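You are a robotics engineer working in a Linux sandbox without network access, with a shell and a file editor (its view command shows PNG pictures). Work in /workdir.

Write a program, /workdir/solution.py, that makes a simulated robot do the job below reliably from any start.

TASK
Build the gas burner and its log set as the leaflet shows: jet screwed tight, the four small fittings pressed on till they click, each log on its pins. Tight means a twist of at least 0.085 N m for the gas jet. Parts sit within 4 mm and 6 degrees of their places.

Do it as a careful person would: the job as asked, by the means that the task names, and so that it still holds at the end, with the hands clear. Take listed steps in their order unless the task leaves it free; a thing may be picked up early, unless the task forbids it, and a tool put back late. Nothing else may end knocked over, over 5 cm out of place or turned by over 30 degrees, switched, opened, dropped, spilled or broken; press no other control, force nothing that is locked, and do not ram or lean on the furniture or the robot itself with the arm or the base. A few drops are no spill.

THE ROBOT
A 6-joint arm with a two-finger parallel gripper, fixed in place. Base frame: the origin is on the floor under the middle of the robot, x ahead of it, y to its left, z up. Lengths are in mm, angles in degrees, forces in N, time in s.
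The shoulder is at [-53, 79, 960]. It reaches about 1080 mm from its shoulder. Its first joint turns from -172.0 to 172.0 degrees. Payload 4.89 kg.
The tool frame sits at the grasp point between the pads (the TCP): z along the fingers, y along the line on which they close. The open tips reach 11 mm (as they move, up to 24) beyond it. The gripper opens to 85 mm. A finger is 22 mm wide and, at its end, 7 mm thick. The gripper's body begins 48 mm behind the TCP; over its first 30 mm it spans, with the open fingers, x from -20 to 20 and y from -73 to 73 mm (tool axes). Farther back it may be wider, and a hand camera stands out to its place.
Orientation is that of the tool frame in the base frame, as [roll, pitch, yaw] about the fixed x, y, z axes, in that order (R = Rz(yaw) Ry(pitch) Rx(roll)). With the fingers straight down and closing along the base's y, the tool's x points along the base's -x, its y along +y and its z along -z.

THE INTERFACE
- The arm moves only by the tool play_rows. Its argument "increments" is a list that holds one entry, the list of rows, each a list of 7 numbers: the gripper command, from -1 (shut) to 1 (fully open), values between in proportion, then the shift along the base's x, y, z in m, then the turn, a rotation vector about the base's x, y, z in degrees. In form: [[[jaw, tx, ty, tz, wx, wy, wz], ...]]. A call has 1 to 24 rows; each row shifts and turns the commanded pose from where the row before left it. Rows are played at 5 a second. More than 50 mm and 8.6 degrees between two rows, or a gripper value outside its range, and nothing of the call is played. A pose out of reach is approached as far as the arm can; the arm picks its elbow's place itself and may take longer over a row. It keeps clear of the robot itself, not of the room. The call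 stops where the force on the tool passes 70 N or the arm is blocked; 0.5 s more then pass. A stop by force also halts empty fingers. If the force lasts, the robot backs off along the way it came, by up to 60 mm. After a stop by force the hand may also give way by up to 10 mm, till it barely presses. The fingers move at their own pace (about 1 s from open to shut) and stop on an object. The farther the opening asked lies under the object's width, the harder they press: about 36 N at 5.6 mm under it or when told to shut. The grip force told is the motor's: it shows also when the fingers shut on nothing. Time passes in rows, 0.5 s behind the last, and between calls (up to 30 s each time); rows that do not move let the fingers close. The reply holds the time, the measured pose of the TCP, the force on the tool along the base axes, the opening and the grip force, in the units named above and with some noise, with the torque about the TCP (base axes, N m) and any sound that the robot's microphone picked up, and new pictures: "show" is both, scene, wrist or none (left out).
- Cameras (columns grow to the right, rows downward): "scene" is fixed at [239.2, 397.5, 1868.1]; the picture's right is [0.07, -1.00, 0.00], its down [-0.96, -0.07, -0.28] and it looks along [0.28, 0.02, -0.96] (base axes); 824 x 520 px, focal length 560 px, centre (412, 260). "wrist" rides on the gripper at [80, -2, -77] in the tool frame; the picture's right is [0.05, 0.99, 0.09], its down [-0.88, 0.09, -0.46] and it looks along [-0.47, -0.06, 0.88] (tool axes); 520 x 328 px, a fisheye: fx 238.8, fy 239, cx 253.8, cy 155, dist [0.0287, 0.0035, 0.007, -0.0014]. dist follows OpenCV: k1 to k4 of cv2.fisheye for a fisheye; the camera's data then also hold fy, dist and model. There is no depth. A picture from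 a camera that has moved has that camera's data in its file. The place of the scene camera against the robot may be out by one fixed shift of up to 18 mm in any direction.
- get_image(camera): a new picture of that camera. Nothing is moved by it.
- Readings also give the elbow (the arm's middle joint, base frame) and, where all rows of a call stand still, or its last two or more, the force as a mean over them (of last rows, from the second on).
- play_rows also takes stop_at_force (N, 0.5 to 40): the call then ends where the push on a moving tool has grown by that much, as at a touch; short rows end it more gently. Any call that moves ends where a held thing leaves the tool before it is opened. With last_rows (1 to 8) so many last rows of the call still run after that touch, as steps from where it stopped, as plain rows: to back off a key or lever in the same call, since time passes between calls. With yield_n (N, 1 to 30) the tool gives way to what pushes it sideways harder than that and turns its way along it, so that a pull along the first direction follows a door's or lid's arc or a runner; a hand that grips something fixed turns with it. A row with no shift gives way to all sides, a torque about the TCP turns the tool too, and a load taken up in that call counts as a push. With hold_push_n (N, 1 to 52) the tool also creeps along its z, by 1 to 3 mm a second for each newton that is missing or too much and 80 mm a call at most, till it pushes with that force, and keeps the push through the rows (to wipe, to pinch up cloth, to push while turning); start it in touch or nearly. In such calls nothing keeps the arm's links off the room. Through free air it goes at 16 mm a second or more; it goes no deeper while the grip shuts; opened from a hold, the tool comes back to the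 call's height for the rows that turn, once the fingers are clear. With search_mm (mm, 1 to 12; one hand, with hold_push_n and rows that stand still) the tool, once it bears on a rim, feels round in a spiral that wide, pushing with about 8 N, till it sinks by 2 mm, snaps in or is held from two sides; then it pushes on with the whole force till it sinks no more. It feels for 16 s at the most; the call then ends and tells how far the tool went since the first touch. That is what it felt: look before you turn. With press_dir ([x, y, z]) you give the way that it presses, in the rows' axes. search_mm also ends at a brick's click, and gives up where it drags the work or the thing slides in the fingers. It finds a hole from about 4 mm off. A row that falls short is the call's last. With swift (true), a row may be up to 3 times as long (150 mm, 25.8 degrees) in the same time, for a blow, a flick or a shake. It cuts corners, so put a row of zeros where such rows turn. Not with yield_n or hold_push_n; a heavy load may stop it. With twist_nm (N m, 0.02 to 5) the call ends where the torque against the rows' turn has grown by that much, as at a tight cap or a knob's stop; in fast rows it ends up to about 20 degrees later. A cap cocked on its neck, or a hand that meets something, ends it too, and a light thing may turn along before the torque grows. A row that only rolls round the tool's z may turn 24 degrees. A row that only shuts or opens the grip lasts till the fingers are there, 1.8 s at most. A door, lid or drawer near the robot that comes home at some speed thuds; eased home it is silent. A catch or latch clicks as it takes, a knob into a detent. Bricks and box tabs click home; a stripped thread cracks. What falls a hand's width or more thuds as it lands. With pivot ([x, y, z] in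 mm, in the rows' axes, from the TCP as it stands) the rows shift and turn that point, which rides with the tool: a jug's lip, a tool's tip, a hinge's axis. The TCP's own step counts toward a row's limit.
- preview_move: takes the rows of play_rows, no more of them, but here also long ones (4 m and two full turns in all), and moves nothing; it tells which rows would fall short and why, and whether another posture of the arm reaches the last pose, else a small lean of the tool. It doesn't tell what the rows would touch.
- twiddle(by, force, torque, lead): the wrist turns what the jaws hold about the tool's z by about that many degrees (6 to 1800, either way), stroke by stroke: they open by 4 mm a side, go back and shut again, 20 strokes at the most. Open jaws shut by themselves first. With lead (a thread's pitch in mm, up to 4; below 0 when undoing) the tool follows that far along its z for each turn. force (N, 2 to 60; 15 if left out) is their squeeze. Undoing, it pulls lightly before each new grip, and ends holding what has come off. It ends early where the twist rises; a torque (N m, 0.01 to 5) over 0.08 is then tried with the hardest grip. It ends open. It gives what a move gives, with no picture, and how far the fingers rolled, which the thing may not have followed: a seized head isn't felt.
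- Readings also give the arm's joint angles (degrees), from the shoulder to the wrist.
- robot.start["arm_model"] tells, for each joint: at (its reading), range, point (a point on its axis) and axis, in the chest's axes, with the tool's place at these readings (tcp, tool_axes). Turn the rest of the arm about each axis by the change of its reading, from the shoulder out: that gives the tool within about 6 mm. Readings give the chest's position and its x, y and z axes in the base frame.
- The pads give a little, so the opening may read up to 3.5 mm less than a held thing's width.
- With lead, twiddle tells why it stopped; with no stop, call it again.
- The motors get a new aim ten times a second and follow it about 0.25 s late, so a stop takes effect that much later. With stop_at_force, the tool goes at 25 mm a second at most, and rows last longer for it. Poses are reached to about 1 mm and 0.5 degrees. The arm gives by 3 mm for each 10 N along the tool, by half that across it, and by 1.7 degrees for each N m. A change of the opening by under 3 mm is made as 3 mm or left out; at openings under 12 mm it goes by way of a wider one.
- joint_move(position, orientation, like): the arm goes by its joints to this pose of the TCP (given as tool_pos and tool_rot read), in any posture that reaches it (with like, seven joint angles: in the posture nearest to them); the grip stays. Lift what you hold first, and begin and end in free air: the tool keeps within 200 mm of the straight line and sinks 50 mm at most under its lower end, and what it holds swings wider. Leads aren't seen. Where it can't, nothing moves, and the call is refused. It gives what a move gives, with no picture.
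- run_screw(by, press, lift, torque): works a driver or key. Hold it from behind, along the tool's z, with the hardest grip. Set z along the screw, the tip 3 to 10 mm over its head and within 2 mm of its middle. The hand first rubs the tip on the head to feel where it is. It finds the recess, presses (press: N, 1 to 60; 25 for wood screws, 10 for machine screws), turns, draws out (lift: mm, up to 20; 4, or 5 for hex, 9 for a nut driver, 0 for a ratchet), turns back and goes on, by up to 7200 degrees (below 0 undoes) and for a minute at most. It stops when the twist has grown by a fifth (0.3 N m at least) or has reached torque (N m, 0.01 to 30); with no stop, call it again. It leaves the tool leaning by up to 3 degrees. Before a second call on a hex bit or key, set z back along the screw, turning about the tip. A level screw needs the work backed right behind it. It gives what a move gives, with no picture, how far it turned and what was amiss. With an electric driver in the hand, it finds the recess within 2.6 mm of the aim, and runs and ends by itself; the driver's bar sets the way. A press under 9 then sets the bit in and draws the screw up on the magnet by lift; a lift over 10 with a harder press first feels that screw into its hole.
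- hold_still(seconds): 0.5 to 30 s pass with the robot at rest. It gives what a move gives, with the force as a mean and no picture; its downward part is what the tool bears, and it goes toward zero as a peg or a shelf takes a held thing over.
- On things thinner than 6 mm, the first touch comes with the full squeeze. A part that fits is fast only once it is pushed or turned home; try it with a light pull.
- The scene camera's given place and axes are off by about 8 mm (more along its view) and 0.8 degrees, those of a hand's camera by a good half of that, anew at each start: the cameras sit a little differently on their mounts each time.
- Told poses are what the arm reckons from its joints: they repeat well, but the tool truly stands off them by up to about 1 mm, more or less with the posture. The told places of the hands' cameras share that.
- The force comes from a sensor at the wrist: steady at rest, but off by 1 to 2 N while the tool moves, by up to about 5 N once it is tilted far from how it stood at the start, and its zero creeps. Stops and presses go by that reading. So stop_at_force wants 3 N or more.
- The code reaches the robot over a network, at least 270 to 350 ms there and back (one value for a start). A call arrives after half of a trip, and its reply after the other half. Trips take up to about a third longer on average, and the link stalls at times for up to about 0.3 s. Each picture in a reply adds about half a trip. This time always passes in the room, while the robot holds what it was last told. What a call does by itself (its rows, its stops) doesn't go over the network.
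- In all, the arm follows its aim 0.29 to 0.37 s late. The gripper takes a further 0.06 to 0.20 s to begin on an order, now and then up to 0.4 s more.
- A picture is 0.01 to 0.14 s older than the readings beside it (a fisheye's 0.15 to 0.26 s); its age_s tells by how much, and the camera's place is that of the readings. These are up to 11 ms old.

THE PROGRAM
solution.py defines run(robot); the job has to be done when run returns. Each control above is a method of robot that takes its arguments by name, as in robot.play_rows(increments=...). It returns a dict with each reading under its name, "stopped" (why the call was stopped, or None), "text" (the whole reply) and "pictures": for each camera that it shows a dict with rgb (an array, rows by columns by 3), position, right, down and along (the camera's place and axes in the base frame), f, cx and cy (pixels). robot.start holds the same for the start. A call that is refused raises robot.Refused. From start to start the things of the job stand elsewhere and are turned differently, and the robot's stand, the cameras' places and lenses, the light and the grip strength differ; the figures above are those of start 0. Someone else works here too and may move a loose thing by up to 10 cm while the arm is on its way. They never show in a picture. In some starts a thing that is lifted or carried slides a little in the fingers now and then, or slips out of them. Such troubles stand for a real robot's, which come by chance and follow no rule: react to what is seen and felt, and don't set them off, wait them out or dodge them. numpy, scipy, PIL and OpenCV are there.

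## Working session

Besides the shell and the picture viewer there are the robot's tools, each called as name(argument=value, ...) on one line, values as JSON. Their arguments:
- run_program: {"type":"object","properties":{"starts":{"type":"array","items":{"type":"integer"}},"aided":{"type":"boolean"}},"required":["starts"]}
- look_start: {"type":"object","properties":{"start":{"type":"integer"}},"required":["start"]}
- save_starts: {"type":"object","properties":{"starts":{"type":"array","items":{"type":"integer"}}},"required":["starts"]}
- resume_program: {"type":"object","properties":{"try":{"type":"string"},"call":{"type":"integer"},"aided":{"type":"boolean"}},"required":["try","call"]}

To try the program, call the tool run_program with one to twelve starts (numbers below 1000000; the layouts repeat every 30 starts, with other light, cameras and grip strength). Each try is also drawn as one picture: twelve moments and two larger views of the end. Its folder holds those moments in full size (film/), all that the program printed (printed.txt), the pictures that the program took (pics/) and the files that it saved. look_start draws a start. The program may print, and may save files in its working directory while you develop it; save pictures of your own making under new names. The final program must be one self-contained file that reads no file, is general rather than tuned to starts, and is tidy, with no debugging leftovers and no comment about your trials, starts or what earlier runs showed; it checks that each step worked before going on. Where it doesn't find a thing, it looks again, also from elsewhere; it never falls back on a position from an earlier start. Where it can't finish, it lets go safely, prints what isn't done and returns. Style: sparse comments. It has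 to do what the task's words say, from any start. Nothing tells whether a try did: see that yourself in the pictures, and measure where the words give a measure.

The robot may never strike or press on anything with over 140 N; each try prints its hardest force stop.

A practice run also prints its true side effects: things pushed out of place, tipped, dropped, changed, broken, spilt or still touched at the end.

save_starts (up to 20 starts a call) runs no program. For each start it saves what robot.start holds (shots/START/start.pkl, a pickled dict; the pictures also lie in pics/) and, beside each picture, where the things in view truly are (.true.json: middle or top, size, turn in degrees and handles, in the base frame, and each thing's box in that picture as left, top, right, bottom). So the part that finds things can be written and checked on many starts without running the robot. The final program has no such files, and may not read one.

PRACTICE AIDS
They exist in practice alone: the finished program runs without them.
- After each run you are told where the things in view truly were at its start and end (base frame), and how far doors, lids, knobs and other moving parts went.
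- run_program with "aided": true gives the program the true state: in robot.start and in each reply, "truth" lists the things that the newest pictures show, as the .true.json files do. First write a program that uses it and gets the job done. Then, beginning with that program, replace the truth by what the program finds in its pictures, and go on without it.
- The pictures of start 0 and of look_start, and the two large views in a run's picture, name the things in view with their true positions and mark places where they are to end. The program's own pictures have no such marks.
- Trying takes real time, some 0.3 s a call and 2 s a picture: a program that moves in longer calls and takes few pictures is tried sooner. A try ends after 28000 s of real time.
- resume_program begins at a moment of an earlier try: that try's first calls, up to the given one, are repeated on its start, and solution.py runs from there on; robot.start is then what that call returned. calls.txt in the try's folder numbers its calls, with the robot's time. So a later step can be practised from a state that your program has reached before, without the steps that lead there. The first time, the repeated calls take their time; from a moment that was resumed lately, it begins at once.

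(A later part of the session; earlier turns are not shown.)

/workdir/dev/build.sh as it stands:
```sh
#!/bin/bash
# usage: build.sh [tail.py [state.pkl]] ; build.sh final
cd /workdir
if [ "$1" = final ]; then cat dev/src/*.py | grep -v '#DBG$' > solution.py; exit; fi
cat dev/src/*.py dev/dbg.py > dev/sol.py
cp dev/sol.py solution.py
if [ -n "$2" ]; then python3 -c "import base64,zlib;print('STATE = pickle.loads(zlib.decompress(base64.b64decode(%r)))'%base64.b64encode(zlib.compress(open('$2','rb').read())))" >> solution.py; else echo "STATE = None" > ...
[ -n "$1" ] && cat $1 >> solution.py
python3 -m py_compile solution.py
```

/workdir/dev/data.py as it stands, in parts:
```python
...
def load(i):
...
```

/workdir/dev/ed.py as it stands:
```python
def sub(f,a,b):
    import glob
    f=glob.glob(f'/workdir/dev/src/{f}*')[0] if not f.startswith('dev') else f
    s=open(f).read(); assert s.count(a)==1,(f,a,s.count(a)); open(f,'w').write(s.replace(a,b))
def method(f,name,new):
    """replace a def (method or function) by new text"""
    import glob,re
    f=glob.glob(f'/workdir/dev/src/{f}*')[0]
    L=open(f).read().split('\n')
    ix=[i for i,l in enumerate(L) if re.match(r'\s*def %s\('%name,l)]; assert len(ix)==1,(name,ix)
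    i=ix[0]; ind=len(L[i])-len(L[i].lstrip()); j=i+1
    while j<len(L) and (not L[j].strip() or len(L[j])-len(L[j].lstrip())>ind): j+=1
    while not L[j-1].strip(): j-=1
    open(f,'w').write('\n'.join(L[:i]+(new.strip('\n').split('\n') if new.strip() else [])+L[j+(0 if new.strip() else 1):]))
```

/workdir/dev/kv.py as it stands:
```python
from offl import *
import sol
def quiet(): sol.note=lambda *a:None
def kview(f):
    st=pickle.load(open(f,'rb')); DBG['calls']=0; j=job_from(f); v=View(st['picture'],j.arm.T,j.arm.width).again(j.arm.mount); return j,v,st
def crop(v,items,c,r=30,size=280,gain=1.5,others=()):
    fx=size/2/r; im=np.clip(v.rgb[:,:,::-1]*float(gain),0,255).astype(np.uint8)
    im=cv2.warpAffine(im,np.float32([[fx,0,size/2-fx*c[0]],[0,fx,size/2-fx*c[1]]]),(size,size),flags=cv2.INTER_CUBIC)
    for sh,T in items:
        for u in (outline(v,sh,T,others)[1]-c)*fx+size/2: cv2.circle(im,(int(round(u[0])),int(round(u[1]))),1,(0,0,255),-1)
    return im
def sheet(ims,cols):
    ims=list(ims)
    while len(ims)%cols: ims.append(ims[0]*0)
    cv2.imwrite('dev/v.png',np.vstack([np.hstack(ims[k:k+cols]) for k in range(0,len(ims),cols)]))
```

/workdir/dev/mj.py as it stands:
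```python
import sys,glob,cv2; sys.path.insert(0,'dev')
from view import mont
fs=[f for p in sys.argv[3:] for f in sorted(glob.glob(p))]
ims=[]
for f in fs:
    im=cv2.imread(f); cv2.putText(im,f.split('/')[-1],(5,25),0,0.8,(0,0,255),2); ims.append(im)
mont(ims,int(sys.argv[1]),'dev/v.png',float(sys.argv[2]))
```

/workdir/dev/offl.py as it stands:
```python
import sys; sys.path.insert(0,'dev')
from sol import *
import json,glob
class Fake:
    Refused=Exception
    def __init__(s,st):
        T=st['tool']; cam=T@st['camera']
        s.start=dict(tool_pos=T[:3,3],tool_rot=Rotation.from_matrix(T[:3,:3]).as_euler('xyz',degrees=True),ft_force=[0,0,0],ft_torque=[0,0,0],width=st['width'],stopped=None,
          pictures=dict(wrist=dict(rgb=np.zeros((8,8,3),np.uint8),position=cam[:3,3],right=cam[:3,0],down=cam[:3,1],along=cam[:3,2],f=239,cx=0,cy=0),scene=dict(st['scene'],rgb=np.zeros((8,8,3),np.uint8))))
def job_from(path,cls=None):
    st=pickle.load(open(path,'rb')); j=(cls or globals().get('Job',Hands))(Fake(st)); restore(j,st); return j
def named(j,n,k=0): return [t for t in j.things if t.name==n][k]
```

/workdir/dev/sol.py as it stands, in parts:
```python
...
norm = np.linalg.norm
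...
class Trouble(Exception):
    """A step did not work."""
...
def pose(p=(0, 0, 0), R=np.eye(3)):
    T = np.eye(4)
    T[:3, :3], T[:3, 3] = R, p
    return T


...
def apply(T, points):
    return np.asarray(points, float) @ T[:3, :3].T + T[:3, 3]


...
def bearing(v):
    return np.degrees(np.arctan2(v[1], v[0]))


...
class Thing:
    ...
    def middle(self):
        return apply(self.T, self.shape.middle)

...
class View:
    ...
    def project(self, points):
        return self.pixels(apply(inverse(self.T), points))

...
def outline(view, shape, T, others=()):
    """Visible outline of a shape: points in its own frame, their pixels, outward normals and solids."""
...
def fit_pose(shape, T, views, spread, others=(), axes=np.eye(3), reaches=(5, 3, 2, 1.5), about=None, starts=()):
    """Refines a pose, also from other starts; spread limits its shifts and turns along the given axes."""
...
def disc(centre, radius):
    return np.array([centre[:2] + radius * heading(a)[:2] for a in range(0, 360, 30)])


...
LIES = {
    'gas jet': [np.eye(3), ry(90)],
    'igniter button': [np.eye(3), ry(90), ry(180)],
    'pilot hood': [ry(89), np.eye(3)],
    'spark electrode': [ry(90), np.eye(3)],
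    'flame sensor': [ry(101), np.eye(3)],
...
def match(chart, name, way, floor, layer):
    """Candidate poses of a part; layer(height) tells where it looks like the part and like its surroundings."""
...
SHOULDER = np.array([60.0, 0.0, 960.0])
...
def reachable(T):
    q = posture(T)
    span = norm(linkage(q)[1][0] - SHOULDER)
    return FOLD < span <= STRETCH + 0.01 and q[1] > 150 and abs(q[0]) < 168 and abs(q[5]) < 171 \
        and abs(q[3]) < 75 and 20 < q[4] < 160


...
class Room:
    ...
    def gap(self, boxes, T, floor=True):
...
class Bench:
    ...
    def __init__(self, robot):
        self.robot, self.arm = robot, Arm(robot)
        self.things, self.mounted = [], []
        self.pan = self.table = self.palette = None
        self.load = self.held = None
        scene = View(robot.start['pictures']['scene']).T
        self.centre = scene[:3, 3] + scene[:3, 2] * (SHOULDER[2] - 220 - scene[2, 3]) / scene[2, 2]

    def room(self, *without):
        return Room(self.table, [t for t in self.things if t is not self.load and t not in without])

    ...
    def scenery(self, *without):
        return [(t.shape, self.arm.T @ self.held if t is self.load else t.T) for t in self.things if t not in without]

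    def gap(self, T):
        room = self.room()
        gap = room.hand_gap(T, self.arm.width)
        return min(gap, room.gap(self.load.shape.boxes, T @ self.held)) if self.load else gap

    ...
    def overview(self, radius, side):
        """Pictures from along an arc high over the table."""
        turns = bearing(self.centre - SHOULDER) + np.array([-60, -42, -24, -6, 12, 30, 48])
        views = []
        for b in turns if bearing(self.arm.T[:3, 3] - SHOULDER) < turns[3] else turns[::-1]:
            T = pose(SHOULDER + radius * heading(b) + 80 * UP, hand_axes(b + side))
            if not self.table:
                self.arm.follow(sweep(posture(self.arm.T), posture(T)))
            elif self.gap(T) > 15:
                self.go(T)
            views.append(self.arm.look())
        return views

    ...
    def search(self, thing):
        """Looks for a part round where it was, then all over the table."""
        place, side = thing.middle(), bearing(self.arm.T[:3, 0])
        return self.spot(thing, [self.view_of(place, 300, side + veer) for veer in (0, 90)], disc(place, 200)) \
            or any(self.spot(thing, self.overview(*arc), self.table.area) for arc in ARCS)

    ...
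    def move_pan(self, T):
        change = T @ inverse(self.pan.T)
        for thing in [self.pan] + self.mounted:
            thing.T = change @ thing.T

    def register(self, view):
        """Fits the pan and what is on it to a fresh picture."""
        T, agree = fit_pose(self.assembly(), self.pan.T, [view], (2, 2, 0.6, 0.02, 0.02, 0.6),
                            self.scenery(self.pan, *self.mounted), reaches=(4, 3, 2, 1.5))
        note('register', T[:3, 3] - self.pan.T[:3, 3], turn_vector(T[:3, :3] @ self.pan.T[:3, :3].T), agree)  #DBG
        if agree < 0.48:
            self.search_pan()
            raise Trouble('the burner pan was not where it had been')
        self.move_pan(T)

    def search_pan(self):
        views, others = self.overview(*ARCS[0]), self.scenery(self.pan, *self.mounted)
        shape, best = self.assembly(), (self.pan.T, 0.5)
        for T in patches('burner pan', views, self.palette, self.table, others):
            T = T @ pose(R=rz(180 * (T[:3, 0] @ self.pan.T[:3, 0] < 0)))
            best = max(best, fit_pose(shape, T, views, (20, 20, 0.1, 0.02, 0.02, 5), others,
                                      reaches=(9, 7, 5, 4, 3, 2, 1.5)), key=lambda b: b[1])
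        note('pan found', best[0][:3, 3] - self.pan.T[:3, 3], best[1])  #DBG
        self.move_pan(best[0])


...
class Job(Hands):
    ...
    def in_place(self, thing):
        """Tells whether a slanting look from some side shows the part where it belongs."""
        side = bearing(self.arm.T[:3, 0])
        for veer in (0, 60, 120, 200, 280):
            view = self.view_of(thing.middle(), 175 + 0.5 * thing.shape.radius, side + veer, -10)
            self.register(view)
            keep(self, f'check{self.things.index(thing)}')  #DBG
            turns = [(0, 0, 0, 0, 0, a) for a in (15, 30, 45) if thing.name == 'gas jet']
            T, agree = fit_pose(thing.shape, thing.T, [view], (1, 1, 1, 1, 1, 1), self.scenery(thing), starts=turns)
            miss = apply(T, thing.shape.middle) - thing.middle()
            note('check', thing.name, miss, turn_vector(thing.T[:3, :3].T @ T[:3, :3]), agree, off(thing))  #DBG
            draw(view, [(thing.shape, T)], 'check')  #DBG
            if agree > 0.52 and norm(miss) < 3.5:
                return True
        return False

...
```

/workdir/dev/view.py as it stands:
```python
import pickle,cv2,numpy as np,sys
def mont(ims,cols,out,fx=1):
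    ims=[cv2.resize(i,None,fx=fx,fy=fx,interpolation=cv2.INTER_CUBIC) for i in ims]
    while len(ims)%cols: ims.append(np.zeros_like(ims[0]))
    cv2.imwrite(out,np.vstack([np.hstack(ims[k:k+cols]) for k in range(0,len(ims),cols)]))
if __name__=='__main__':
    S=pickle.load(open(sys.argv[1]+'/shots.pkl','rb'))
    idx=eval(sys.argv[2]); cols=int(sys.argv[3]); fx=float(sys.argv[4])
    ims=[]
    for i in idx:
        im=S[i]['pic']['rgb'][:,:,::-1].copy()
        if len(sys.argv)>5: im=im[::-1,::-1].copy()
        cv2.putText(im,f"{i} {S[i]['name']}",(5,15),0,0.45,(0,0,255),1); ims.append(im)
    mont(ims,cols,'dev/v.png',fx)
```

```bash
cd /workdir && cat > /tmp/p3.py <<'E'
import sys; sys.path.insert(0,'/workdir/dev')
from ed import *
sub('05',"abs(q[0]) < 168","-108 < q[0] < 120")
sub('07',"turns = bearing(self.centre - SHOULDER) + np.array([-60, -42, -24, -6, 12, 30, 48])","turns = np.clip(bearing(self.centre - SHOULDER) + np.arange(-60, 49, 18), -91, 125)")
sub('07',"for veer in (0, 90)], disc(place, 200))","for veer in (0, 80, -80)], disc(place, 200))")
sub('09',"if agree > 0.52 and norm(miss) < 3.5:","if agree > (0.6 if thing.name in LIES else 0.42) and norm(miss) < 3.5:")
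sub('07',"""        if agree < 0.48:
            self.search_pan()
            raise Trouble('the burner pan was not where it had been')
""","""        if agree < self.doubt:
            if not self.search_pan():
                self.doubt = agree - 0.1
            raise Trouble('the burner pan had to be found anew')
""")
sub('07',"""    def search_pan(self):
""","""    def search_pan(self):
        \"\"\"Finds the pan from high up; tells whether it has moved.\"\"\"
""")
sub('07',"""        self.move_pan(best[0])
""","""        moved = norm(best[0][:3, 3] - self.pan.T[:3, 3]) > 3
        self.move_pan(best[0])
        return moved
""")
sub('07',"""        self.load = self.held = None
""","""        self.load = self.held = None
        self.doubt = 0.47
""")
E
python3 /tmp/p3.py && dev/build.sh
```

```text
(no output)
```

run_program(starts=[50,51,52,53,54,55,56,57,58,59], aided=true)

```text
start 50: the program ran to its end; ended at 1284 s after 561 calls; force stops 0; side effects: none; picture: runs/035_start50/film.png
truly, at the start (base frame, mm): burner bar middle [351.0, 685.0, 761.0], turned 48.0 degrees; grate bar middle [646.0, 249.0, 784.0], turned 54.0 degrees; grate bar middle [293.0, 874.0, 784.0], turned -16.0 degrees; oak log middle [306.0, 732.0, 770.0], turned 44.0 degrees; ash log middle [763.0, 375.0, 770.0], turned 49.0 degrees; birch log middle [787.0, 152.0, 757.0], turned -7.0 degrees; charred log middle [968.0, 304.0, 757.0], turned -160.0 degrees; birch log middle [720.0, 592.0, 757.0], turned 132.0 degrees; gas jet middle [888.0, 408.0, 755.0], turned -10.0 degrees; pilot hood middle [387.0, 460.0, 754.0], turned -98.0 degrees; spark electrode middle [830.0, 279.0, 754.0], turned -45.0 degrees; flame sensor middle [993.0, 482.0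, 753.0], turned 114.0 degrees; igniter button middle [661.0, 338.0, 756.0], turned 137.0 degrees; burner pan middle [522.0, 545.0, 770.0], turned -45.0 degrees; wooden rest middle [347.0, 681.0, 749.0], turned -45.0 degrees
truly, at the end (base frame, mm): burner bar middle [532.0, 559.0, 791.0], turned -46.0 degrees; grate bar middle [478.0, 614.0, 800.0], turned -45.0 degrees; grate bar middle [591.0, 500.0, 800.0], turned -45.0 degrees; oak log middle [566.0, 589.0, 842.0], turned 135.0 degrees; ash log middle [503.0, 525.0, 842.0], turned 135.0 degrees; birch log middle [590.0, 501.0, 863.0], turned 20.0 degrees; charred log middle [534.0, 557.0, 863.0], turned 44.0 degrees; birch log middle [478.0, 614.0, 863.0], turned 70.0 degrees; pilot hood middle [400.0, 544.0, 784.0], turned 152.0 degrees; spark electrode middle [432.0, 512.0, 786.0], turned -45.0 degrees; flame sensor middle [464.0, 480.0, 788.0], turned -180.0 degrees; igniter button middle [537.0, 406.0, 776.0], turned 48.0 degrees; burner pan middle [522.0, 545.0, 770.0], turned -45.0 degrees; wooden rest middle [348.0, 681.0, 749.0], turned -45.0 degrees; leaflet middle [727.0, 843.0, 878.0], turned -43.0 degrees
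burner bar: the part slipped out of the fingers
grate bar: the part slipped out of the fingers
The burner and its log set are built.

start 51: the program ran to its end; ended at 1132 s after 498 calls; force stops 0; side effects: none; picture: runs/035_start51/film.png
truly, at the start (base frame, mm): burner bar middle [418.0, 620.0, 745.0], turned 41.0 degrees; grate bar middle [684.0, 111.0, 770.0], turned 108.0 degrees; grate bar middle [772.0, 12.0, 770.0], turned 100.0 degrees; oak log middle [354.0, 703.0, 756.0], turned 23.0 degrees; ash log middle [322.0, 893.0, 756.0], turned -13.0 degrees; birch log middle [862.0, 346.0, 743.0], turned -123.0 degrees; charred log middle [774.0, 288.0, 743.0], turned 106.0 degrees; birch log middle [724.0, 618.0, 743.0], turned 168.0 degrees; gas jet middle [827.0, 148.0, 741.0], turned 23.0 degrees; pilot hood middle [981.0, 256.0, 740.0], turned 8.0 degrees; spark electrode middle [879.0, 228.0, 740.0], turned 137.0 degrees; flame sensor middle [866.0, 425.0, 738.0], turned 27.0 degrees; igniter button middle [721.0, 531.0, 742.0], turned 50.0 degrees; burner pan middle [560.0, 458.0, 756.0], turned -59.0 degrees
truly, at the end (base frame, mm): burner bar middle [574.0, 469.0, 776.0], turned -59.0 degrees; grate bar middle [534.0, 536.0, 786.0], turned 121.0 degrees; grate bar middle [616.0, 399.0, 786.0], turned -59.0 degrees; oak log middle [614.0, 491.0, 828.0], turned -59.0 degrees; ash log middle [536.0, 444.0, 828.0], turned 121.0 degrees; birch log middle [616.0, 399.0, 849.0], turned 6.0 degrees; charred log middle [575.0, 467.0, 849.0], turned -149.0 degrees; birch log middle [535.0, 535.0, 849.0], turned 56.0 degrees; pilot hood middle [442.0, 486.0, 769.0], turned 157.0 degrees; spark electrode middle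 [465.0, 447.0, 771.0], turned -58.0 degrees; flame sensor middle [489.0, 409.0, 773.0], turned -103.0 degrees; igniter button middle [543.0, 319.0, 762.0], turned 127.0 degrees; burner pan middle [560.0, 458.0, 756.0], turned -59.0 degrees; wooden rest middle [411.0, 643.0, 735.0], turned -70.0 degrees
The burner and its log set are built.

start 52: the program ran to its end; ended at 1304 s after 620 calls; force stops 0; side effects: none; picture: runs/035_start52/film.png
truly, at the start (base frame, mm): burner bar middle [417.0, 608.0, 756.0], turned 35.0 degrees; grate bar middle [577.0, 206.0, 780.0], turned -32.0 degrees; grate bar middle [647.0, 124.0, 780.0], turned -48.0 degrees; oak log middle [316.0, 808.0, 765.0], turned 50.0 degrees; ash log middle [436.0, 737.0, 765.0], turned 23.0 degrees; birch log middle [825.0, 230.0, 753.0], turned 131.0 degrees; charred log middle [734.0, 1.0, 753.0], turned -152.0 degrees; birch log middle [933.0, 278.0, 753.0], turned 2.0 degrees; gas jet middle [764.0, 401.0, 750.0], turned -33.0 degrees; pilot hood middle [687.0, 295.0, 749.0], turned 10.0 degrees; spark electrode middle [371.0, 408.0, 749.0], turned -49.0 degrees; flame sensor middle [665.0, 558.0, 748.0], turned 12.0 degrees; igniter button middle [753.0, 512.0, 751.0], turned -105.0 degrees; wooden rest middle [406.0, 609.0, 745.0], turned -51.0 degrees
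truly, at the end (base frame, mm): burner bar middle [569.0, 463.0, 786.0], turned -57.0 degrees; grate bar middle [527.0, 528.0, 796.0], turned -57.0 degrees; grate bar middle [615.0, 394.0, 796.0], turned 123.0 degrees; oak log middle [609.0, 485.0, 837.0], turned 123.0 degrees; ash log middle [533.0, 436.0, 837.0], turned 123.0 degrees; birch log middle [527.0, 527.0, 859.0], turned -122.0 degrees; charred log middle [570.0, 461.0, 859.0], turned -147.0 degrees; birch log middle [614.0, 395.0, 859.0], turned 8.0 degrees; pilot hood middle [437.0, 475.0, 779.0], turned 153.0 degrees; spark electrode middle [461.0, 437.0, 781.0], turned -77.0 degrees; flame sensor middle [486.0, 399.0, 783.0], turned -101.0 degrees; igniter button middle [543.0, 311.0, 771.0], turned -13.0 degrees; burner pan middle [556.0, 451.0, 766.0], turned -57.0 degrees; wooden rest middle [406.0, 609.0, 745.0], turned -51.0 degrees; leaflet middle [874.0, 566.0, 873.0], turned -59.0 degrees
gas jet: the gas jet does not come tight
The burner and its log set are built.

start 53: the program ran to its end; ended at 1100 s after 509 calls; force stops 0; side effects: none; picture: runs/035_start53/film.png
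truly, at the start (base frame, mm): burner bar middle [247.0, 611.0, 764.0], turned 42.0 degrees; grate bar middle [77.0, 763.0, 788.0], turned -150.0 degrees; grate bar middle [741.0, 566.0, 788.0], turned 51.0 degrees; oak log middle [220.0, 686.0, 773.0], turned 40.0 degrees; ash log middle [721.0, 278.0, 773.0], turned 130.0 degrees; birch log middle [851.0, 121.0, 761.0], turned -122.0 degrees; charred log middle [755.0, 395.0, 761.0], turned 139.0 degrees; birch log middle [876.0, 313.0, 761.0], turned 23.0 degrees; gas jet middle [552.0, 272.0, 758.0], turned 64.0 degrees; pilot hood middle [680.0, 223.0, 758.0], turned 70.0 degrees; spark electrode middle [637.0, 576.0, 757.0], turned 82.0 degrees; flame sensor middle [819.0, 432.0, 756.0], turned 112.0 degrees; igniter button middle [575.0, 679.0, 759.0], turned 13.0 degrees; burner pan middle [475.0, 505.0, 774.0], turned -53.0 degrees; wooden rest middle [295.0, 646.0, 753.0], turned -38.0 degrees
truly, at the end (base frame, mm): burner bar middle [487.0, 518.0, 794.0], turned -53.0 degrees; grate bar middle [538.0, 453.0, 804.0], turned 128.0 degrees; grate bar middle [440.0, 580.0, 804.0], turned 127.0 degrees; oak log middle [525.0, 544.0, 845.0], turned 128.0 degrees; ash log middle [453.0, 489.0, 845.0], turned 127.0 degrees; birch log middle [537.0, 454.0, 867.0], turned -168.0 degrees; charred log middle [489.0, 517.0, 867.0], turned -143.0 degrees; birch log middle [440.0, 579.0, 867.0], turned 63.0 degrees; pilot hood middle [355.0, 520.0, 787.0], turned 156.0 degrees; spark electrode middle [382.0, 485.0, 789.0], turned -83.0 degrees; flame sensor middle [409.0, 449.0, 791.0], turned -99.0 degrees; igniter button middle [473.0, 365.0, 779.0], turned 80.0 degrees; burner pan middle [475.0, 505.0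, 774.0], turned -53.0 degrees; wooden rest middle [295.0, 646.0, 753.0], turned -38.0 degrees; leaflet middle [683.0, 798.0, 881.0], turned -36.0 degrees
The burner and its log set are built.

start 54: the program ran to its end; ended at 1158 s after 524 calls; force stops 0; side effects: none; picture: runs/035_start54/film.png
truly, at the start (base frame, mm): burner bar middle [338.0, 756.0, 758.0], turned 52.0 degrees; grate bar middle [651.0, 397.0, 782.0], turned -49.0 degrees; grate bar middle [697.0, 326.0, 782.0], turned -33.0 degrees; oak log middle [231.0, 812.0, 768.0], turned 64.0 degrees; ash log middle [68.0, 873.0, 768.0], turned -69.0 degrees; birch log middle [802.0, 233.0, 755.0], turned 46.0 degrees; charred log middle [782.0, 464.0, 755.0], turned -51.0 degrees; birch log middle [889.0, 542.0, 755.0], turned 133.0 degrees; gas jet middle [638.0, 722.0, 753.0], turned -28.0 degrees; pilot hood middle [445.0, 468.0, 752.0], turned 70.0 degrees; spark electrode middle [758.0, 591.0, 752.0], turned -176.0 degrees; flame sensor middle [692.0, 553.0, 750.0], turned 168.0 degrees; igniter button middle [720.0, 616.0, 754.0], turned -128.0 degrees
truly, at the end (base frame, mm): burner bar middle [487.0, 661.0, 782.0], turned 140.0 degrees; grate bar middle [443.0, 698.0, 798.0], turned -40.0 degrees; grate bar middle [565.0, 595.0, 798.0], turned -40.0 degrees; oak log middle [533.0, 681.0, 840.0], turned -40.0 degrees; ash log middle [475.0, 612.0, 840.0], turned 140.0 degrees; birch log middle [564.0, 596.0, 861.0], turned 25.0 degrees; charred log middle [504.0, 647.0, 861.0], turned -130.0 degrees; birch log middle [444.0, 698.0, 861.0], turned 75.0 degrees; pilot hood middle [372.0, 622.0, 781.0], turned 155.0 degrees; spark electrode middle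 [407.0, 593.0, 783.0], turned -40.0 degrees; flame sensor middle [441.0, 564.0, 785.0], turned -55.0 degrees; igniter button middle [522.0, 496.0, 774.0], turned -93.0 degrees; burner pan middle [493.0, 633.0, 768.0], turned -40.0 degrees; wooden rest middle [334.0, 780.0, 747.0], turned -27.0 degrees; leaflet middle [648.0, 946.0, 876.0], turned -49.0 degrees
The burner and its log set are built.

start 55: the program ran to its end; ended at 1048 s after 465 calls; force stops 0; side effects: none; picture: runs/035_start55/film.png
truly, at the start (base frame, mm): burner bar middle [397.0, 752.0, 750.0], turned -135.0 degrees; grate bar middle [632.0, 297.0, 774.0], turned -37.0 degrees; grate bar middle [676.0, 220.0, 774.0], turned -52.0 degrees; oak log middle [216.0, 954.0, 759.0], turned -105.0 degrees; ash log middle [357.0, 803.0, 759.0], turned -135.0 degrees; birch log middle [724.0, 153.0, 747.0], turned 25.0 degrees; charred log middle [799.0, 95.0, 747.0], turned -112.0 degrees; birch log middle [880.0, 392.0, 747.0], turned 116.0 degrees; gas jet middle [529.0, 305.0, 744.0], turned 64.0 degrees; pilot hood middle [500.0, 354.0, 744.0], turned -45.0 degrees; spark electrode middle [689.0, 432.0, 743.0], turned -161.0 degrees; flame sensor middle [659.0, 635.0, 742.0], turned -142.0 degrees; igniter button middle [407.0, 486.0, 745.0], turned -114.0 degrees
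truly, at the end (base frame, mm): burner bar middle [555.0, 566.0, 780.0], turned -50.0 degrees; grate bar middle [505.0, 624.0, 790.0], turned -50.0 degrees; grate bar middle [608.0, 502.0, 790.0], turned 130.0 degrees; oak log middle [592.0, 592.0, 831.0], turned 130.0 degrees; ash log middle [523.0, 534.0, 831.0], turned 130.0 degrees; birch log middle [608.0, 502.0, 853.0], turned 15.0 degrees; charred log middle [556.0, 563.0, 853.0], turned 40.0 degrees; birch log middle [506.0, 623.0, 853.0], turned 65.0 degrees; pilot hood middle [422.0, 561.0, 773.0], turned 161.0 degrees; spark electrode middle [451.0, 527.0, 775.0], turned -51.0 degrees; flame sensor middle [480.0, 492.0, 777.0], turned -65.0 degrees; igniter button middle [548.0, 412.0, 765.0], turned -15.0 degrees; burner pan middle [543.0, 552.0, 760.0], turned -50.0 degrees; wooden rest middle [368.0, 697.0, 739.0], turned -43.0 degrees; leaflet middle [752.0, 796.0, 868.0], turned -58.0 degrees
The burner and its log set are built.

start 56: the program ran to its end; ended at 1065 s after 464 calls; force stops 0; side effects: none; picture: runs/035_start56/film.png
truly, at the start (base frame, mm): burner bar middle [323.0, 814.0, 751.0], turned -119.0 degrees; grate bar middle [679.0, 592.0, 775.0], turned 150.0 degrees; grate bar middle [668.0, 469.0, 775.0], turned -47.0 degrees; oak log middle [62.0, 895.0, 761.0], turned 85.0 degrees; ash log middle [191.0, 803.0, 761.0], turned 65.0 degrees; birch log middle [827.0, 484.0, 748.0], turned -114.0 degrees; charred log middle [854.0, 651.0, 748.0], turned -103.0 degrees; birch log middle [926.0, 381.0, 748.0], turned 91.0 degrees; gas jet middle [512.0, 875.0, 746.0], turned 179.0 degrees; pilot hood middle [452.0, 515.0, 745.0], turned -75.0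 degrees; spark electrode middle [718.0, 375.0, 745.0], turned -94.0 degrees; flame sensor middle [799.0, 559.0, 743.0], turned 51.0 degrees; igniter button middle [532.0, 453.0, 747.0], turned -145.0 degrees; wooden rest middle [275.0, 753.0, 740.0], turned -46.0 degrees
truly, at the end (base frame, mm): burner bar middle [491.0, 694.0, 781.0], turned -32.0 degrees; grate bar middle [425.0, 735.0, 791.0], turned 148.0 degrees; grate bar middle [561.0, 650.0, 791.0], turned 148.0 degrees; oak log middle [517.0, 730.0, 833.0], turned -32.0 degrees; ash log middle [469.0, 654.0, 833.0], turned -32.0 degrees; birch log middle [426.0, 734.0, 854.0], turned 83.0 degrees; charred log middle [493.0, 692.0, 854.0], turned -122.0 degrees; birch log middle [559.0, 650.0, 854.0], turned -147.0 degrees; pilot hood middle [366.0, 649.0, 774.0], turned 164.0 degrees; spark electrode middle [404.0, 625.0, 776.0], turned -62.0 degrees; flame sensor middle [442.0, 602.0, 778.0], turned -76.0 degrees; igniter button middle [531.0, 546.0, 767.0], turned 94.0 degrees; burner pan middle [483.0, 678.0, 761.0], turned -32.0 degrees; wooden rest middle [275.0, 753.0, 740.0], turned -46.0 degrees; leaflet middle [607.0, 1016.0, 869.0], turned -33.0 degrees
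The burner and its log set are built.

start 57: the program ran to its end; ended at 1191 s after 505 calls; force stops 0; side effects: none; picture: runs/035_start57/film.png
truly, at the start (base frame, mm): burner bar middle [239.0, 804.0, 757.0], turned 67.0 degrees; grate bar middle [619.0, 598.0, 781.0], turned 140.0 degrees; grate bar middle [684.0, 460.0, 781.0], turned -48.0 degrees; oak log middle [75.0, 910.0, 767.0], turned 56.0 degrees; ash log middle [134.0, 848.0, 767.0], turned 44.0 degrees; birch log middle [804.0, 609.0, 754.0], turned 136.0 degrees; charred log middle [716.0, 399.0, 754.0], turned 36.0 degrees; birch log middle [758.0, 563.0, 754.0], turned 149.0 degrees; gas jet middle [801.0, 459.0, 752.0], turned -81.0 degrees; pilot hood middle [834.0, 325.0, 751.0], turned -64.0 degrees; spark electrode middle [876.0, 498.0, 751.0], turned 178.0 degrees; flame sensor middle [712.0, 681.0, 749.0], turned 154.0 degrees; igniter button middle [585.0, 406.0, 753.0], turned -179.0 degrees; wooden rest middle [258.0, 847.0, 746.0], turned -26.0 degrees
truly, at the end (base frame, mm): burner bar middle [451.0, 709.0, 787.0], turned -32.0 degrees; grate bar middle [386.0, 750.0, 797.0], turned 148.0 degrees; grate bar middle [521.0, 665.0, 797.0], turned 148.0 degrees; oak log middle [478.0, 746.0, 839.0], turned 148.0 degrees; ash log middle [430.0, 670.0, 839.0], turned 148.0 degrees; birch log middle [520.0, 666.0, 860.0], turned -147.0 degrees; charred log middle [454.0, 708.0, 860.0], turned -122.0 degrees; birch log middle [387.0, 749.0, 860.0], turned 83.0 degrees; pilot hood middle [326.0, 665.0, 780.0], turned 163.0 degrees; spark electrode middle [364.0, 641.0, 782.0], turned -31.0 degrees; flame sensor middle [402.0, 617.0, 784.0],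 turned -47.0 degrees; igniter button middle [491.0, 561.0, 773.0], turned -90.0 degrees; burner pan middle [444.0, 693.0, 767.0], turned -32.0 degrees; leaflet middle [596.0, 958.0, 875.0], turned -24.0 degrees; wooden rest middle [258.0, 847.0, 746.0], turned -26.0 degrees
The burner and its log set are built.

start 58: the program ran to its end; ended at 1276 s after 548 calls; force stops 0; side effects: none; picture: runs/035_start58/film.png
truly, at the start (base frame, mm): burner bar middle [610.0, 746.0, 746.0], turned 139.0 degrees; grate bar middle [484.0, 399.0, 776.0], turned 61.0 degrees; grate bar middle [702.0, 385.0, 776.0], turned -36.0 degrees; oak log middle [217.0, 849.0, 762.0], turned 58.0 degrees; ash log middle [117.0, 921.0, 762.0], turned 57.0 degrees; birch log middle [868.0, 409.0, 749.0], turned -73.0 degrees; charred log middle [742.0, 248.0, 749.0], turned 138.0 degrees; birch log middle [884.0, 659.0, 749.0], turned -99.0 degrees; gas jet middle [677.0, 513.0, 747.0], turned -55.0 degrees; pilot hood middle [615.0, 297.0, 746.0], turned 130.0 degrees; spark electrode middle [652.0, 425.0, 746.0], turned -107.0 degrees; flame sensor middle [773.0, 334.0, 744.0], turned -79.0 degrees; igniter button middle [780.0, 485.0, 748.0], turned -27.0 degrees
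truly, at the end (base frame, mm): burner bar middle [503.0, 640.0, 782.0], turned -46.0 degrees; grate bar middle [449.0, 696.0, 792.0], turned -46.0 degrees; grate bar middle [560.0, 581.0, 792.0], turned 134.0 degrees; oak log middle [537.0, 670.0, 834.0], turned 134.0 degrees; ash log middle [473.0, 607.0, 834.0], turned 134.0 degrees; birch log middle [560.0, 581.0, 855.0], turned 19.0 degrees; charred log middle [504.0, 638.0, 855.0], turned -136.0 degrees; birch log middle [449.0, 695.0, 855.0], turned 69.0 degrees; pilot hood middle [370.0, 626.0, 775.0], turned -178.0 degrees; spark electrode middle [402.0, 594.0, 777.0], turned -31.0 degrees; flame sensor middle [433.0, 562.0, 779.0], turned -46.0 degrees; igniter button middle [506.0, 487.0, 768.0], turned 123.0 degrees; burner pan middle [492.0, 626.0, 762.0], turned -46.0 degrees; wooden rest middle [287.0, 797.0, 741.0], turned -25.0 degrees; leaflet middle [612.0, 979.0, 870.0], turned -43.0 degrees
birch log: the part slipped out of the fingers
The burner and its log set are built.

start 59: the program ran to its end; ended at 1058 s after 449 calls; force stops 0; side effects: none; picture: runs/035_start59/film.png
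truly, at the start (base frame, mm): burner bar middle [217.0, 710.0, 759.0], turned 41.0 degrees; grate bar middle [527.0, 282.0, 783.0], turned -100.0 degrees; grate bar middle [628.0, 390.0, 783.0], turned 22.0 degrees; oak log middle [22.0, 857.0, 768.0], turned 53.0 degrees; ash log middle [120.0, 790.0, 768.0], turned -126.0 degrees; birch log middle [814.0, 218.0, 756.0], turned -100.0 degrees; charred log middle [799.0, 485.0, 756.0], turned 96.0 degrees; birch log middle [558.0, 642.0, 756.0], turned 123.0 degrees; gas jet middle [304.0, 444.0, 753.0], turned -25.0 degrees; pilot hood middle [647.0, 543.0, 753.0], turned -15.0 degrees; spark electrode middle [689.0, 255.0, 752.0], turned -88.0 degrees; flame sensor middle [735.0, 333.0, 751.0], turned 110.0 degrees; igniter button middle [329.0, 399.0, 754.0], turned -49.0 degrees; burner pan middle [401.0, 573.0, 769.0], turned -42.0 degrees; wooden rest middle [261.0, 756.0, 748.0], turned -55.0 degrees
truly, at the end (base frame, mm): burner bar middle [411.0, 588.0, 789.0], turned -42.0 degrees; grate bar middle [473.0, 533.0, 799.0], turned -42.0 degrees; grate bar middle [353.0, 639.0, 799.0], turned -42.0 degrees; oak log middle [442.0, 620.0, 840.0], turned 138.0 degrees; ash log middle [383.0, 553.0, 840.0], turned 138.0 degrees; birch log middle [471.0, 533.0, 862.0], turned 23.0 degrees; charred log middle [412.0, 586.0, 862.0], turned -132.0 degrees; birch log middle [353.0, 639.0, 862.0], turned 74.0 degrees; pilot hood middle [280.0, 565.0, 782.0], turned 9.0 degrees; spark electrode middle [314.0, 535.0, 784.0], turned -54.0 degrees; flame sensor middle [347.0, 505.0, 786.0], turned -87.0 degrees; igniter button middle [426.0, 435.0, 774.0], turned 150.0 degrees; burner pan middle [401.0, 573.0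, 769.0], turned -42.0 degrees; wooden rest middle [261.0, 756.0, 748.0], turned -55.0 degrees; leaflet middle [646.0, 826.0, 877.0], turned -40.0 degrees
The burner and its log set are built.
```

```bash
cd /workdir; dev/sum.sh 035
```

```text
== runs/035_start50
 f gas:0.97 f <104 stopped in row 5: the held thing left the tool; the comman>
   [104 burner bar the part slipped out of the fingers] burne:0.84 pilot:0.98 spark:0.88 RAKE@249 RAKE@256 (spot@265 0.38) f flame:0.93 ignit:1.00 grate:0.70 <419 stopped in row 4: the held thing left the tool; the comman>
   [419 grate bar the part slipped out of the fingers] grate:0.77 ash:0.79 oak:0.83 birch:1.00 birch:1.00 charr:0.94
== runs/035_start51
 gas:0.93 f burne:0.82 pilot:0.87 spark:0.79 f flame:0.93 ignit:1.00 grate:0.74 grate:0.74 (spot@349 0.53) f ash:0.72 oak:0.77 birch:0.98 birch:0.95 charr:0.82
== runs/035_start52
 (meas@43 0.88)
   [184 gas jet the gas jet does not come tight] f (last@193 0.50) gas:0.97x2 burne:0.85 pilot:0.90 spark:0.71 f flame:0.98 ignit:1.00 grate:0.73 grate:0.80 ash:0.80 oak:0.88 birch:1.00 birch:0.99 charr:0.95
== runs/035_start53
 gas:0.85 burne:0.85 pilot:0.96 f spark:0.99 f flame:1.00x3 ignit:1.00 grate:0.75 grate:0.78 ash:0.81 oak:0.84 birch:1.00 birch:1.00 charr:0.96
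== runs/035_start54
 f gas:0.97 f (last@116 0.44) (meas@123 0.26) (meas@128 0.13) burne:0.43 pilot:0.88 spark:0.92 f flame:0.97 ignit:1.00 grate:0.82 grate:0.81 ash:0.73 oak:0.91 RAKE@435 birch:1.00 (spot@474 0.53) birch:1.00 charr:0.94
== runs/035_start55
 gas:0.92 burne:0.80 pilot:0.92 f spark:0.83 f flame:0.89 ignit:1.00 grate:0.55 grate:0.61 ash:0.67 oak:0.73 birch:0.97 birch:0.94 charr:0.89
== runs/035_start56
 f gas:0.92 burne:0.76 pilot:0.86 spark:0.86 f flame:0.99 ignit:0.99 grate:0.60 grate:0.58 ash:0.59 oak:0.84 birch:0.92 birch:0.97 f charr:0.93
== runs/035_start57
 gas:0.92 f burne:0.83 pilot:0.92 f spark:0.95 f flame:0.99 ignit:1.00 grate:0.69 grate:0.81 (spot@352 0.53) ash:0.77 (last@378 0.01) oak:0.83 birch:0.99 f birch:0.99 charr:0.99
== runs/035_start58
 gas:0.93 f burne:0.83 f pilot:0.96 f spark:0.94 f flame:0.93 (reg@317 0.62) ignit:1.00 grate:0.72 grate:0.70 ash:0.82 oak:0.81 f <453 stopped in row 4: the held thing left the tool; the comman>
   [453 birch log the part slipped out of the fingers] f birch:1.00 birch:1.00 charr:0.95
== runs/035_start59
 gas:0.97 burne:0.79 (spot@100 0.0) pilot:0.96 spark:0.96 f flame:0.96 ignit:1.00 grate:0.77 grate:0.81 ash:0.79 oak:0.93 birch:1.00 birch:1.00 charr:0.85
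```

```bash
cd /workdir && awk -F'[[ ]' '$2>=95 && $2<=145 || /burner bar/' runs/035_start54/notes.txt | cut -c1-160; echo; awk -F'[[ ]' '$2>=29 && $2<=62 || $2>=183 && $2<=215' runs/035_start52/notes.txt | grep -v twist | cut -c1-160; python3 dev/mj.py 3 0.5 runs/035_start54/d009[5-9]* runs/035_start54/d01[0-3]*
```

```text
[27 60s cpu11] burner bar 0.87 off [-0.7  0.1 -0.4] yaw 52.0 tilt 0
[84 284s cpu27] spot burner bar 0.81 off [-0.5  0.   0.3] yaw 52.0 tilt 0
[84 284s cpu28] fetch burner bar 8 0.08 [ 60. 736. 779.  -0.  90.   8.] [835.13 338.41 743.57]
[95 304s cpu28] gripped 26.00 [ 0.1 -0.7 -0.1] [-0.08 -0.1   0.33]
[96 306s cpu28] lifted 26.00 [-0.8 -0.7 -2.5] [ 0.18 -0.18 -0.01]
[99 314s cpu28] measure 4 [-0.6  -0.07 -5.71] [-0.28  7.52  0.12] 0.90 off [-0.3 -0.2 -0.3] yaw 0.0 tilt 9
[103 321s cpu28]    > play_rows stopped in row 5: TOUCH {} [-0.7, -1.2, -0.4] 26.00
[103 321s cpu28] put 17.08 [-0.7 -1.2 -0.4]
[113 350s cpu31] spot burner bar 0.61 off [-20.3  -2.8 -20.3] yaw 1.0 tilt 16
[113 350s cpu32] plan burner bar 1.79 [ 14. 741. 784. -15.  87.  12.] [ 48. 682. 810.  -1. 105. -92.]
[116 358s cpu32] last look 0.44 [-0.01  0.55 -0.  ] off [-20.3  -2.3 -20.3] yaw 1.0 tilt 16
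[119 364s cpu32] gripped 27.20 [-2.3 -1.3  9.4] [ 0.28 -0.34 -0.22]
[120 366s cpu32] lifted 27.20 [-1.8 -0.2 -1. ] [ 0.02 -0.2  -0.03]
[123 374s cpu32] register [-0.47 -0.58  0.96] [-0.    0.    0.05] 0.89
[123 374s cpu37] measure 100 [ 0.11 -0.15  3.69] [-0.12  0.37  0.43] 0.26 off [ 16.  -14.7 -24. ] yaw 140.0 tilt 15
[125 382s cpu37] aligned 1.28 [ 0.27 -0.56  0.28] [ 0.26  0.28 -0.03]
[127 385s cpu37] snapshot 
[128 385s cpu37] register [-0.06 -0.1  -0.27] [0. 0. 0.] 0.89
[128 385s cpu42] measure 100 [ 1.37 -0.24  4.49] [-0.17  6.95  0.75] 0.13 off [ 17.  -16.  -24.8] yaw 140.0 tilt 15
[128 385s cpu42] aligned 0.30 [-0.07  0.14  0.25] [ 0.26  0.27 -0.04]
[128 385s cpu42] try 0 [0. 0. 0.]
[130 396s cpu42] ease -0.39 [1.4 0.  1.7] [ 0.25  0.39 -0.08]
[135 404s cpu42] register [ 0.58 -0.02  0.44] [-0.   -0.   -0.14] 0.77
[135 404s cpu42] check burner bar [-1.11  0.62  0.04] [-0.01  0.12 -0.23] 0.43 off [ 15.8 -13.8   7.2] yaw 140.0 tilt 6
[135 404s cpu42] snapshot 
[137 408s cpu42] spot pilot hood 1.19 off [-0.2 -0.6  0.1] yaw 70.0 tilt 89
[137 408s cpu43] plan pilot hood 5.40 [ 27. 356. 771.  30.  64. -36.] [ 69. 607. 790.  -5. 140. -84.]
[140 417s cpu43] last look 0.86 [-0.27 -0.91  0.  ] off [-0.5 -1.5  0.1] yaw 70.0 tilt 89
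[142 422s cpu43] gripped 16.80 [ 0.1 -2.3  0.3] [0.55 0.59 0.23]
[143 423s cpu43] lifted 16.80 [-0.5 -2.2  0.4] [ 0.31 -0.03  0.09]

[30 85s cpu23] spot gas jet 1.38 off [0.5 0.  0.6] yaw -33.0 tilt 0
[30 85s cpu24] plan gas jet 0.07 [ 20. 699. 768.   0.  90.  23.] [ 41. 603. 790.   0.  90. 128.]
[34 98s cpu25] last look 0.97 [-0.37 -0.11  0.  ] off [ 0.1 -0.1  0.6] yaw -33.0 tilt 0
[36 103s cpu25] gripped 18.00 [ 0.  -0.5 -0.2] [ 0.2  -0.03 -0.11]
[37 105s cpu25] lifted 18.00 [-0.3 -0.3 -1. ] [ 0.05 -0.04 -0.02]
[39 111s cpu25] register [0.09 0.65 0.17] [-0.   -0.    0.04] 0.83
[39 111s cpu25] measure 4 [ 0.11  0.18 -0.03] [-0.05 -0.    0.02] 0.84 off [ 0.2 -0.2  0.2] yaw -117.0 tilt 1
[41 114s cpu25] aligned 0.80 [ 0.35  0.09 -0.03] [0.28 0.27 0.  ]
[42 116s cpu25] snapshot 
[43 116s cpu25] register [ 0.07 -0.25 -0.23] [-0.   -0.    0.03] 0.86
[43 116s cpu27] measure 100 [-8.44  0.    9.07] [ 0.   -6.35 -0.02] 0.88 off [ 0.4 -8.7 -9.2] yaw -117.0 tilt 0
[45 121s cpu27] aligned 10.90 [ 0.36  0.09 -0.41] [-0.23 -0.26 -0.04]
[46 121s cpu27] register [ 0.09  0.19 -0.01] [ 0.   -0.   -0.03] 0.88
[46 121s cpu27] measure 4 [0.11 0.19 0.3 ] [-0.03  0.15 -0.12] 0.70 off [ 0.5 -7.6 -9.9] yaw -117.0 tilt 6
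[47 123s cpu27] aligned 0.77 [ 0.48 -0.15  0.13] [-0.08 -0.29  0.  ]
[47 123s cpu27] try 0 [0. 0. 0.]
[49 127s cpu27] ease -1.77 [ 0.  -0.1  2.6] [-0.01  0.06  0.02]
[51 147s cpu27]    > twiddle the grip shut on nothing {'fingers rolled': 30.0, 'strokes': 1} [0.3, 0.0, -1.0] 0.00
[184 360s cpu27] TROUBLE gas jet the gas jet does not come tight
[188 367s cpu27] spot gas jet 1.07 off [ 0.  -0.5  0. ] yaw 112.0 tilt 90
[190 369s cpu27] spot gas jet 0.59 off [3.7 0.7 0. ] yaw 112.0 tilt 90
[190 369s cpu30] fetch gas jet 8 10.54 [ 52. 725. 785. -18. 120. 124.] [775.78 125.17 741.11]
[193 380s cpu31] last look 0.50 [-1.27 -2.69  0.  ] off [ 2.4 -2.   0. ] yaw 112.0 tilt 90
[197 387s cpu31] gripped 20.80 [-1.5 -0.7  1.5] [0.36 0.11 0.39]
[198 389s cpu31] lifted 20.80 [-1.8 -0.3  1. ] [ 0.14 -0.17  0.09]
[201 398s cpu31] measure 4 [ 0.38 -0.29 -0.11] [ 0.06 -0.3   0.12] 1.00 off [-0.4  0.6 -0.6] yaw -60.0 tilt 1
[204 404s cpu31]    > play_rows stopped in row 5: TOUCH {} [0.6, 0.2, 1.0] 20.80
[204 404s cpu31] put 2.85 [0.6 0.2 1. ]
[208 412s cpu31] spot gas jet 1.38 off [-0.7  0.1  0.6] yaw -60.0 tilt 0
[208 412s cpu32] plan gas jet 0.07 [ -1. 615. 768.   0.  90. -34.] [  41.  604.  790.    0.   90. -112.]
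[211 421s cpu32] last look 0.99 [-0.07  0.05  0.  ] off [-0.7  0.1  0.6] yaw -60.0 tilt 0
[215 428s cpu32] gripped 18.00 [-0.5 -0.7  0.1] [ 0.43 -0.1   0.09]
```

View /workdir/dev/v.png

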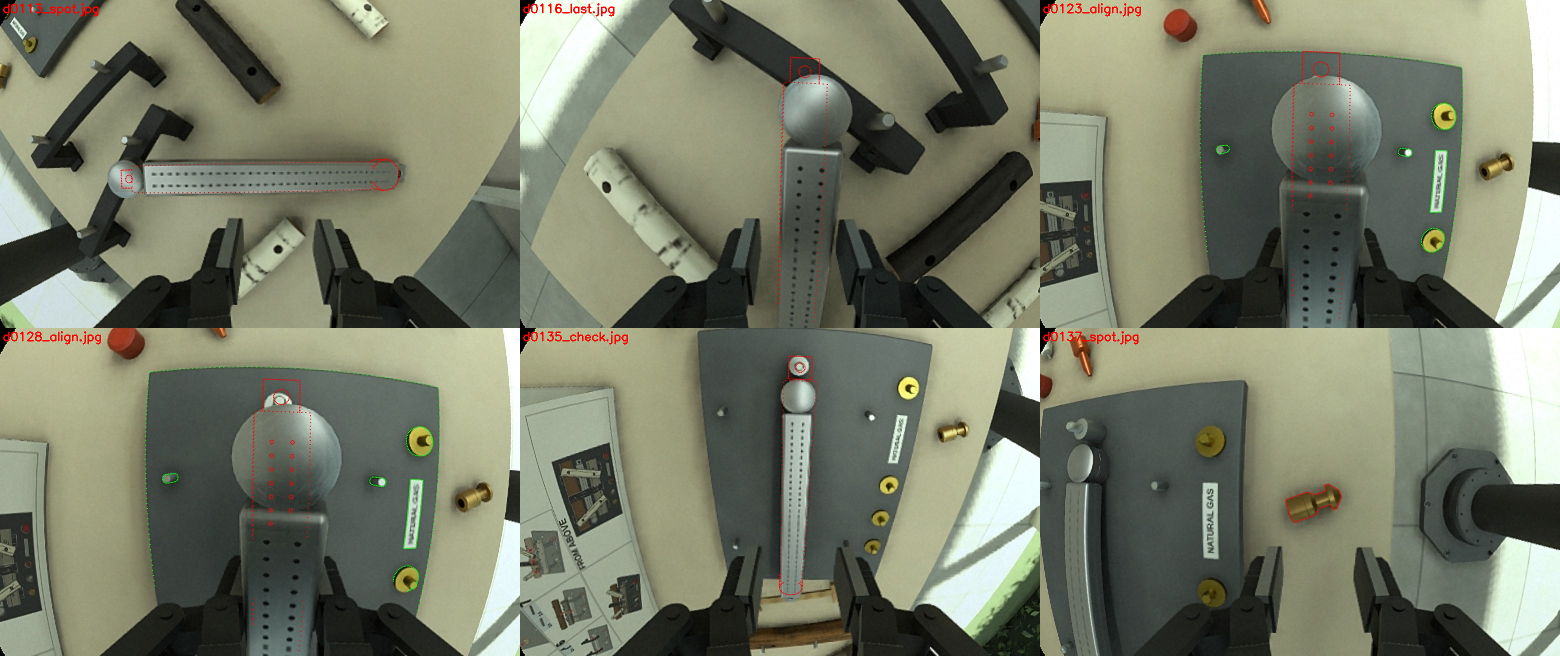

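```bash
cd /workdir && python3 - <<'E'
import sys; sys.path.insert(0,'dev')
from kv import *
import re,collections
quiet()
j,v,st=kview('runs/035_start54/k0099_measure.pkl')
print([ (t.name,t.middle().round()) for t in j.things if t.name=='grate bar'], [round(j.room().gap(j.load.shape.boxes,pose([835.13,338.41,743.57+h]),False),1) for h in (0,30,60)])
H=collections.defaultdict(list); M=collections.defaultdict(list); LL=collections.defaultdict(list)
for f in sorted(glob.glob('runs/03[1235]_start*/notes.txt')):
    touch=False
    for l in open(f):
        m=re.match(r'\[(\d+) \S+ \S+\] +(.*)',l)
        if not m: continue
        c,t=m.groups(); w=t.split()
        if w[0]=='spot': name=w[1]; n=0; low=False
        if w[0]=='snapshot': low=True
        if w[0]=='try': touch=False
        if 'TOUCH' in t: touch=True
        if w[0]=='ease': last=float(w[1]),touch
        if w[0]=='last': LL[name].append(float(w[2]))
        if w[0]=='measure': M[name,low].append(float(re.findall(r'\] (\d\.\d\d) ',t)[0]))
        if w[0]=='check' and last: H[name].append(last); last=None
for k,v in H.items():
    v=np.array(v); print(k,np.sort(v[:,0])[[0,1,2,len(v)//2,-2,-1]],'touch',v[:,1].mean().round(2),'meas hi',np.sort(M[k,False])[:3],'lo',np.sort(M[k,True])[:3],'last',np.sort([x for x in LL[k] if x>0.2])[:3])
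ims=[]
for f in ('runs/035_start52/k0039_measure.pkl','runs/035_start52/k0043_measure.pkl',glob.glob('runs/033_start12/k0328_measure.pkl')[0]):
    j,v,st=kview(f); t=j.load; tool=j.arm.T
    T,a=fit_pose(t.shape,tool@j.held,[v],(0.5,0.6,1,0.7,1,1),j.scenery(t),tool[:3,:3],(5,4,3,2,1.5),apply(tool,(0,0,16)))
    print(a,len(outline(v,t.shape,T,j.scenery(t))[0])); ims.append(crop(v,[(t.shape,T)],v.project(apply(T,t.shape.middle)),45 if t.name in LIES else 150,400,1.3,j.scenery(t)))
sheet(ims,3)
E
```

```text
[('grate bar', array([696., 326., 782.])), ('grate bar', array([651., 397., 782.]))] [np.float64(16.5), np.float64(-4.9), np.float64(5.0)]
gas [2.84 2.99 3.08 3.81 4.33 4.38] touch 1.0 meas hi [0.75 0.76 0.76] lo [0.52 0.62 0.64] last [0.5  0.89 0.91]
burner [-0.39  0.07  0.08  0.54  2.03  3.41] touch 0.97 meas hi [0.26 0.65 0.66] lo [0.13 0.76 0.77] last [0.44 0.63 0.74]
pilot [0.9  0.92 1.1  2.17 3.23 3.71] touch 1.0 meas hi [0.65 0.74 0.76] lo [0.8  0.9  0.91] last [0.74 0.8  0.85]
spark [0.08 0.23 0.32 1.42 2.27 2.92] touch 1.0 meas hi [0.7  0.72 0.73] lo [0.69 0.85 0.86] last [0.76 0.76 0.77]
flame [-0.09  0.55  0.86  2.49  4.    4.01] touch 1.0 meas hi [0.73 0.76 0.77] lo [0.61 0.61 0.63] last [0.85 0.89 0.89]
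igniter [-0.49  0.16  0.16  0.66  1.56  1.68] touch 1.0 meas hi [0.92 0.94 0.94] lo [0.88 0.91 0.93] last [0.84 0.87 0.88]
grate [0.77 0.78 0.8  1.53 2.02 2.29] touch 1.0 meas hi [0.47 0.65 0.67] lo [0.55 0.56 0.56] last [0.81 0.82 0.82]
ash [0.4  0.82 0.83 1.19 1.82 1.95] touch 1.0 meas hi [0.52 0.57 0.6 ] lo [0.59 0.59 0.62] last [0.57 0.59 0.64]
oak [-0.07 -0.03  0.15  0.77  1.68  1.85] touch 1.0 meas hi [0.68 0.69 0.72] lo [0.65 0.71 0.71] last [0.66 0.68 0.7 ]
birch [0.04 0.11 0.27 1.04 4.41 7.66] touch 1.0 meas hi [0.92 0.92 0.93] lo [0.94 0.95 0.95] last [0.86 0.87 0.91]
charred [0.33 0.41 0.49 0.85 2.9  3.19] touch 1.0 meas hi [0.67 0.68 0.71] lo [0.72 0.81 0.84] last [0.89 0.92 0.94]
0.8444444444444444 48
0.44 26
0.4675324675324675 307
```

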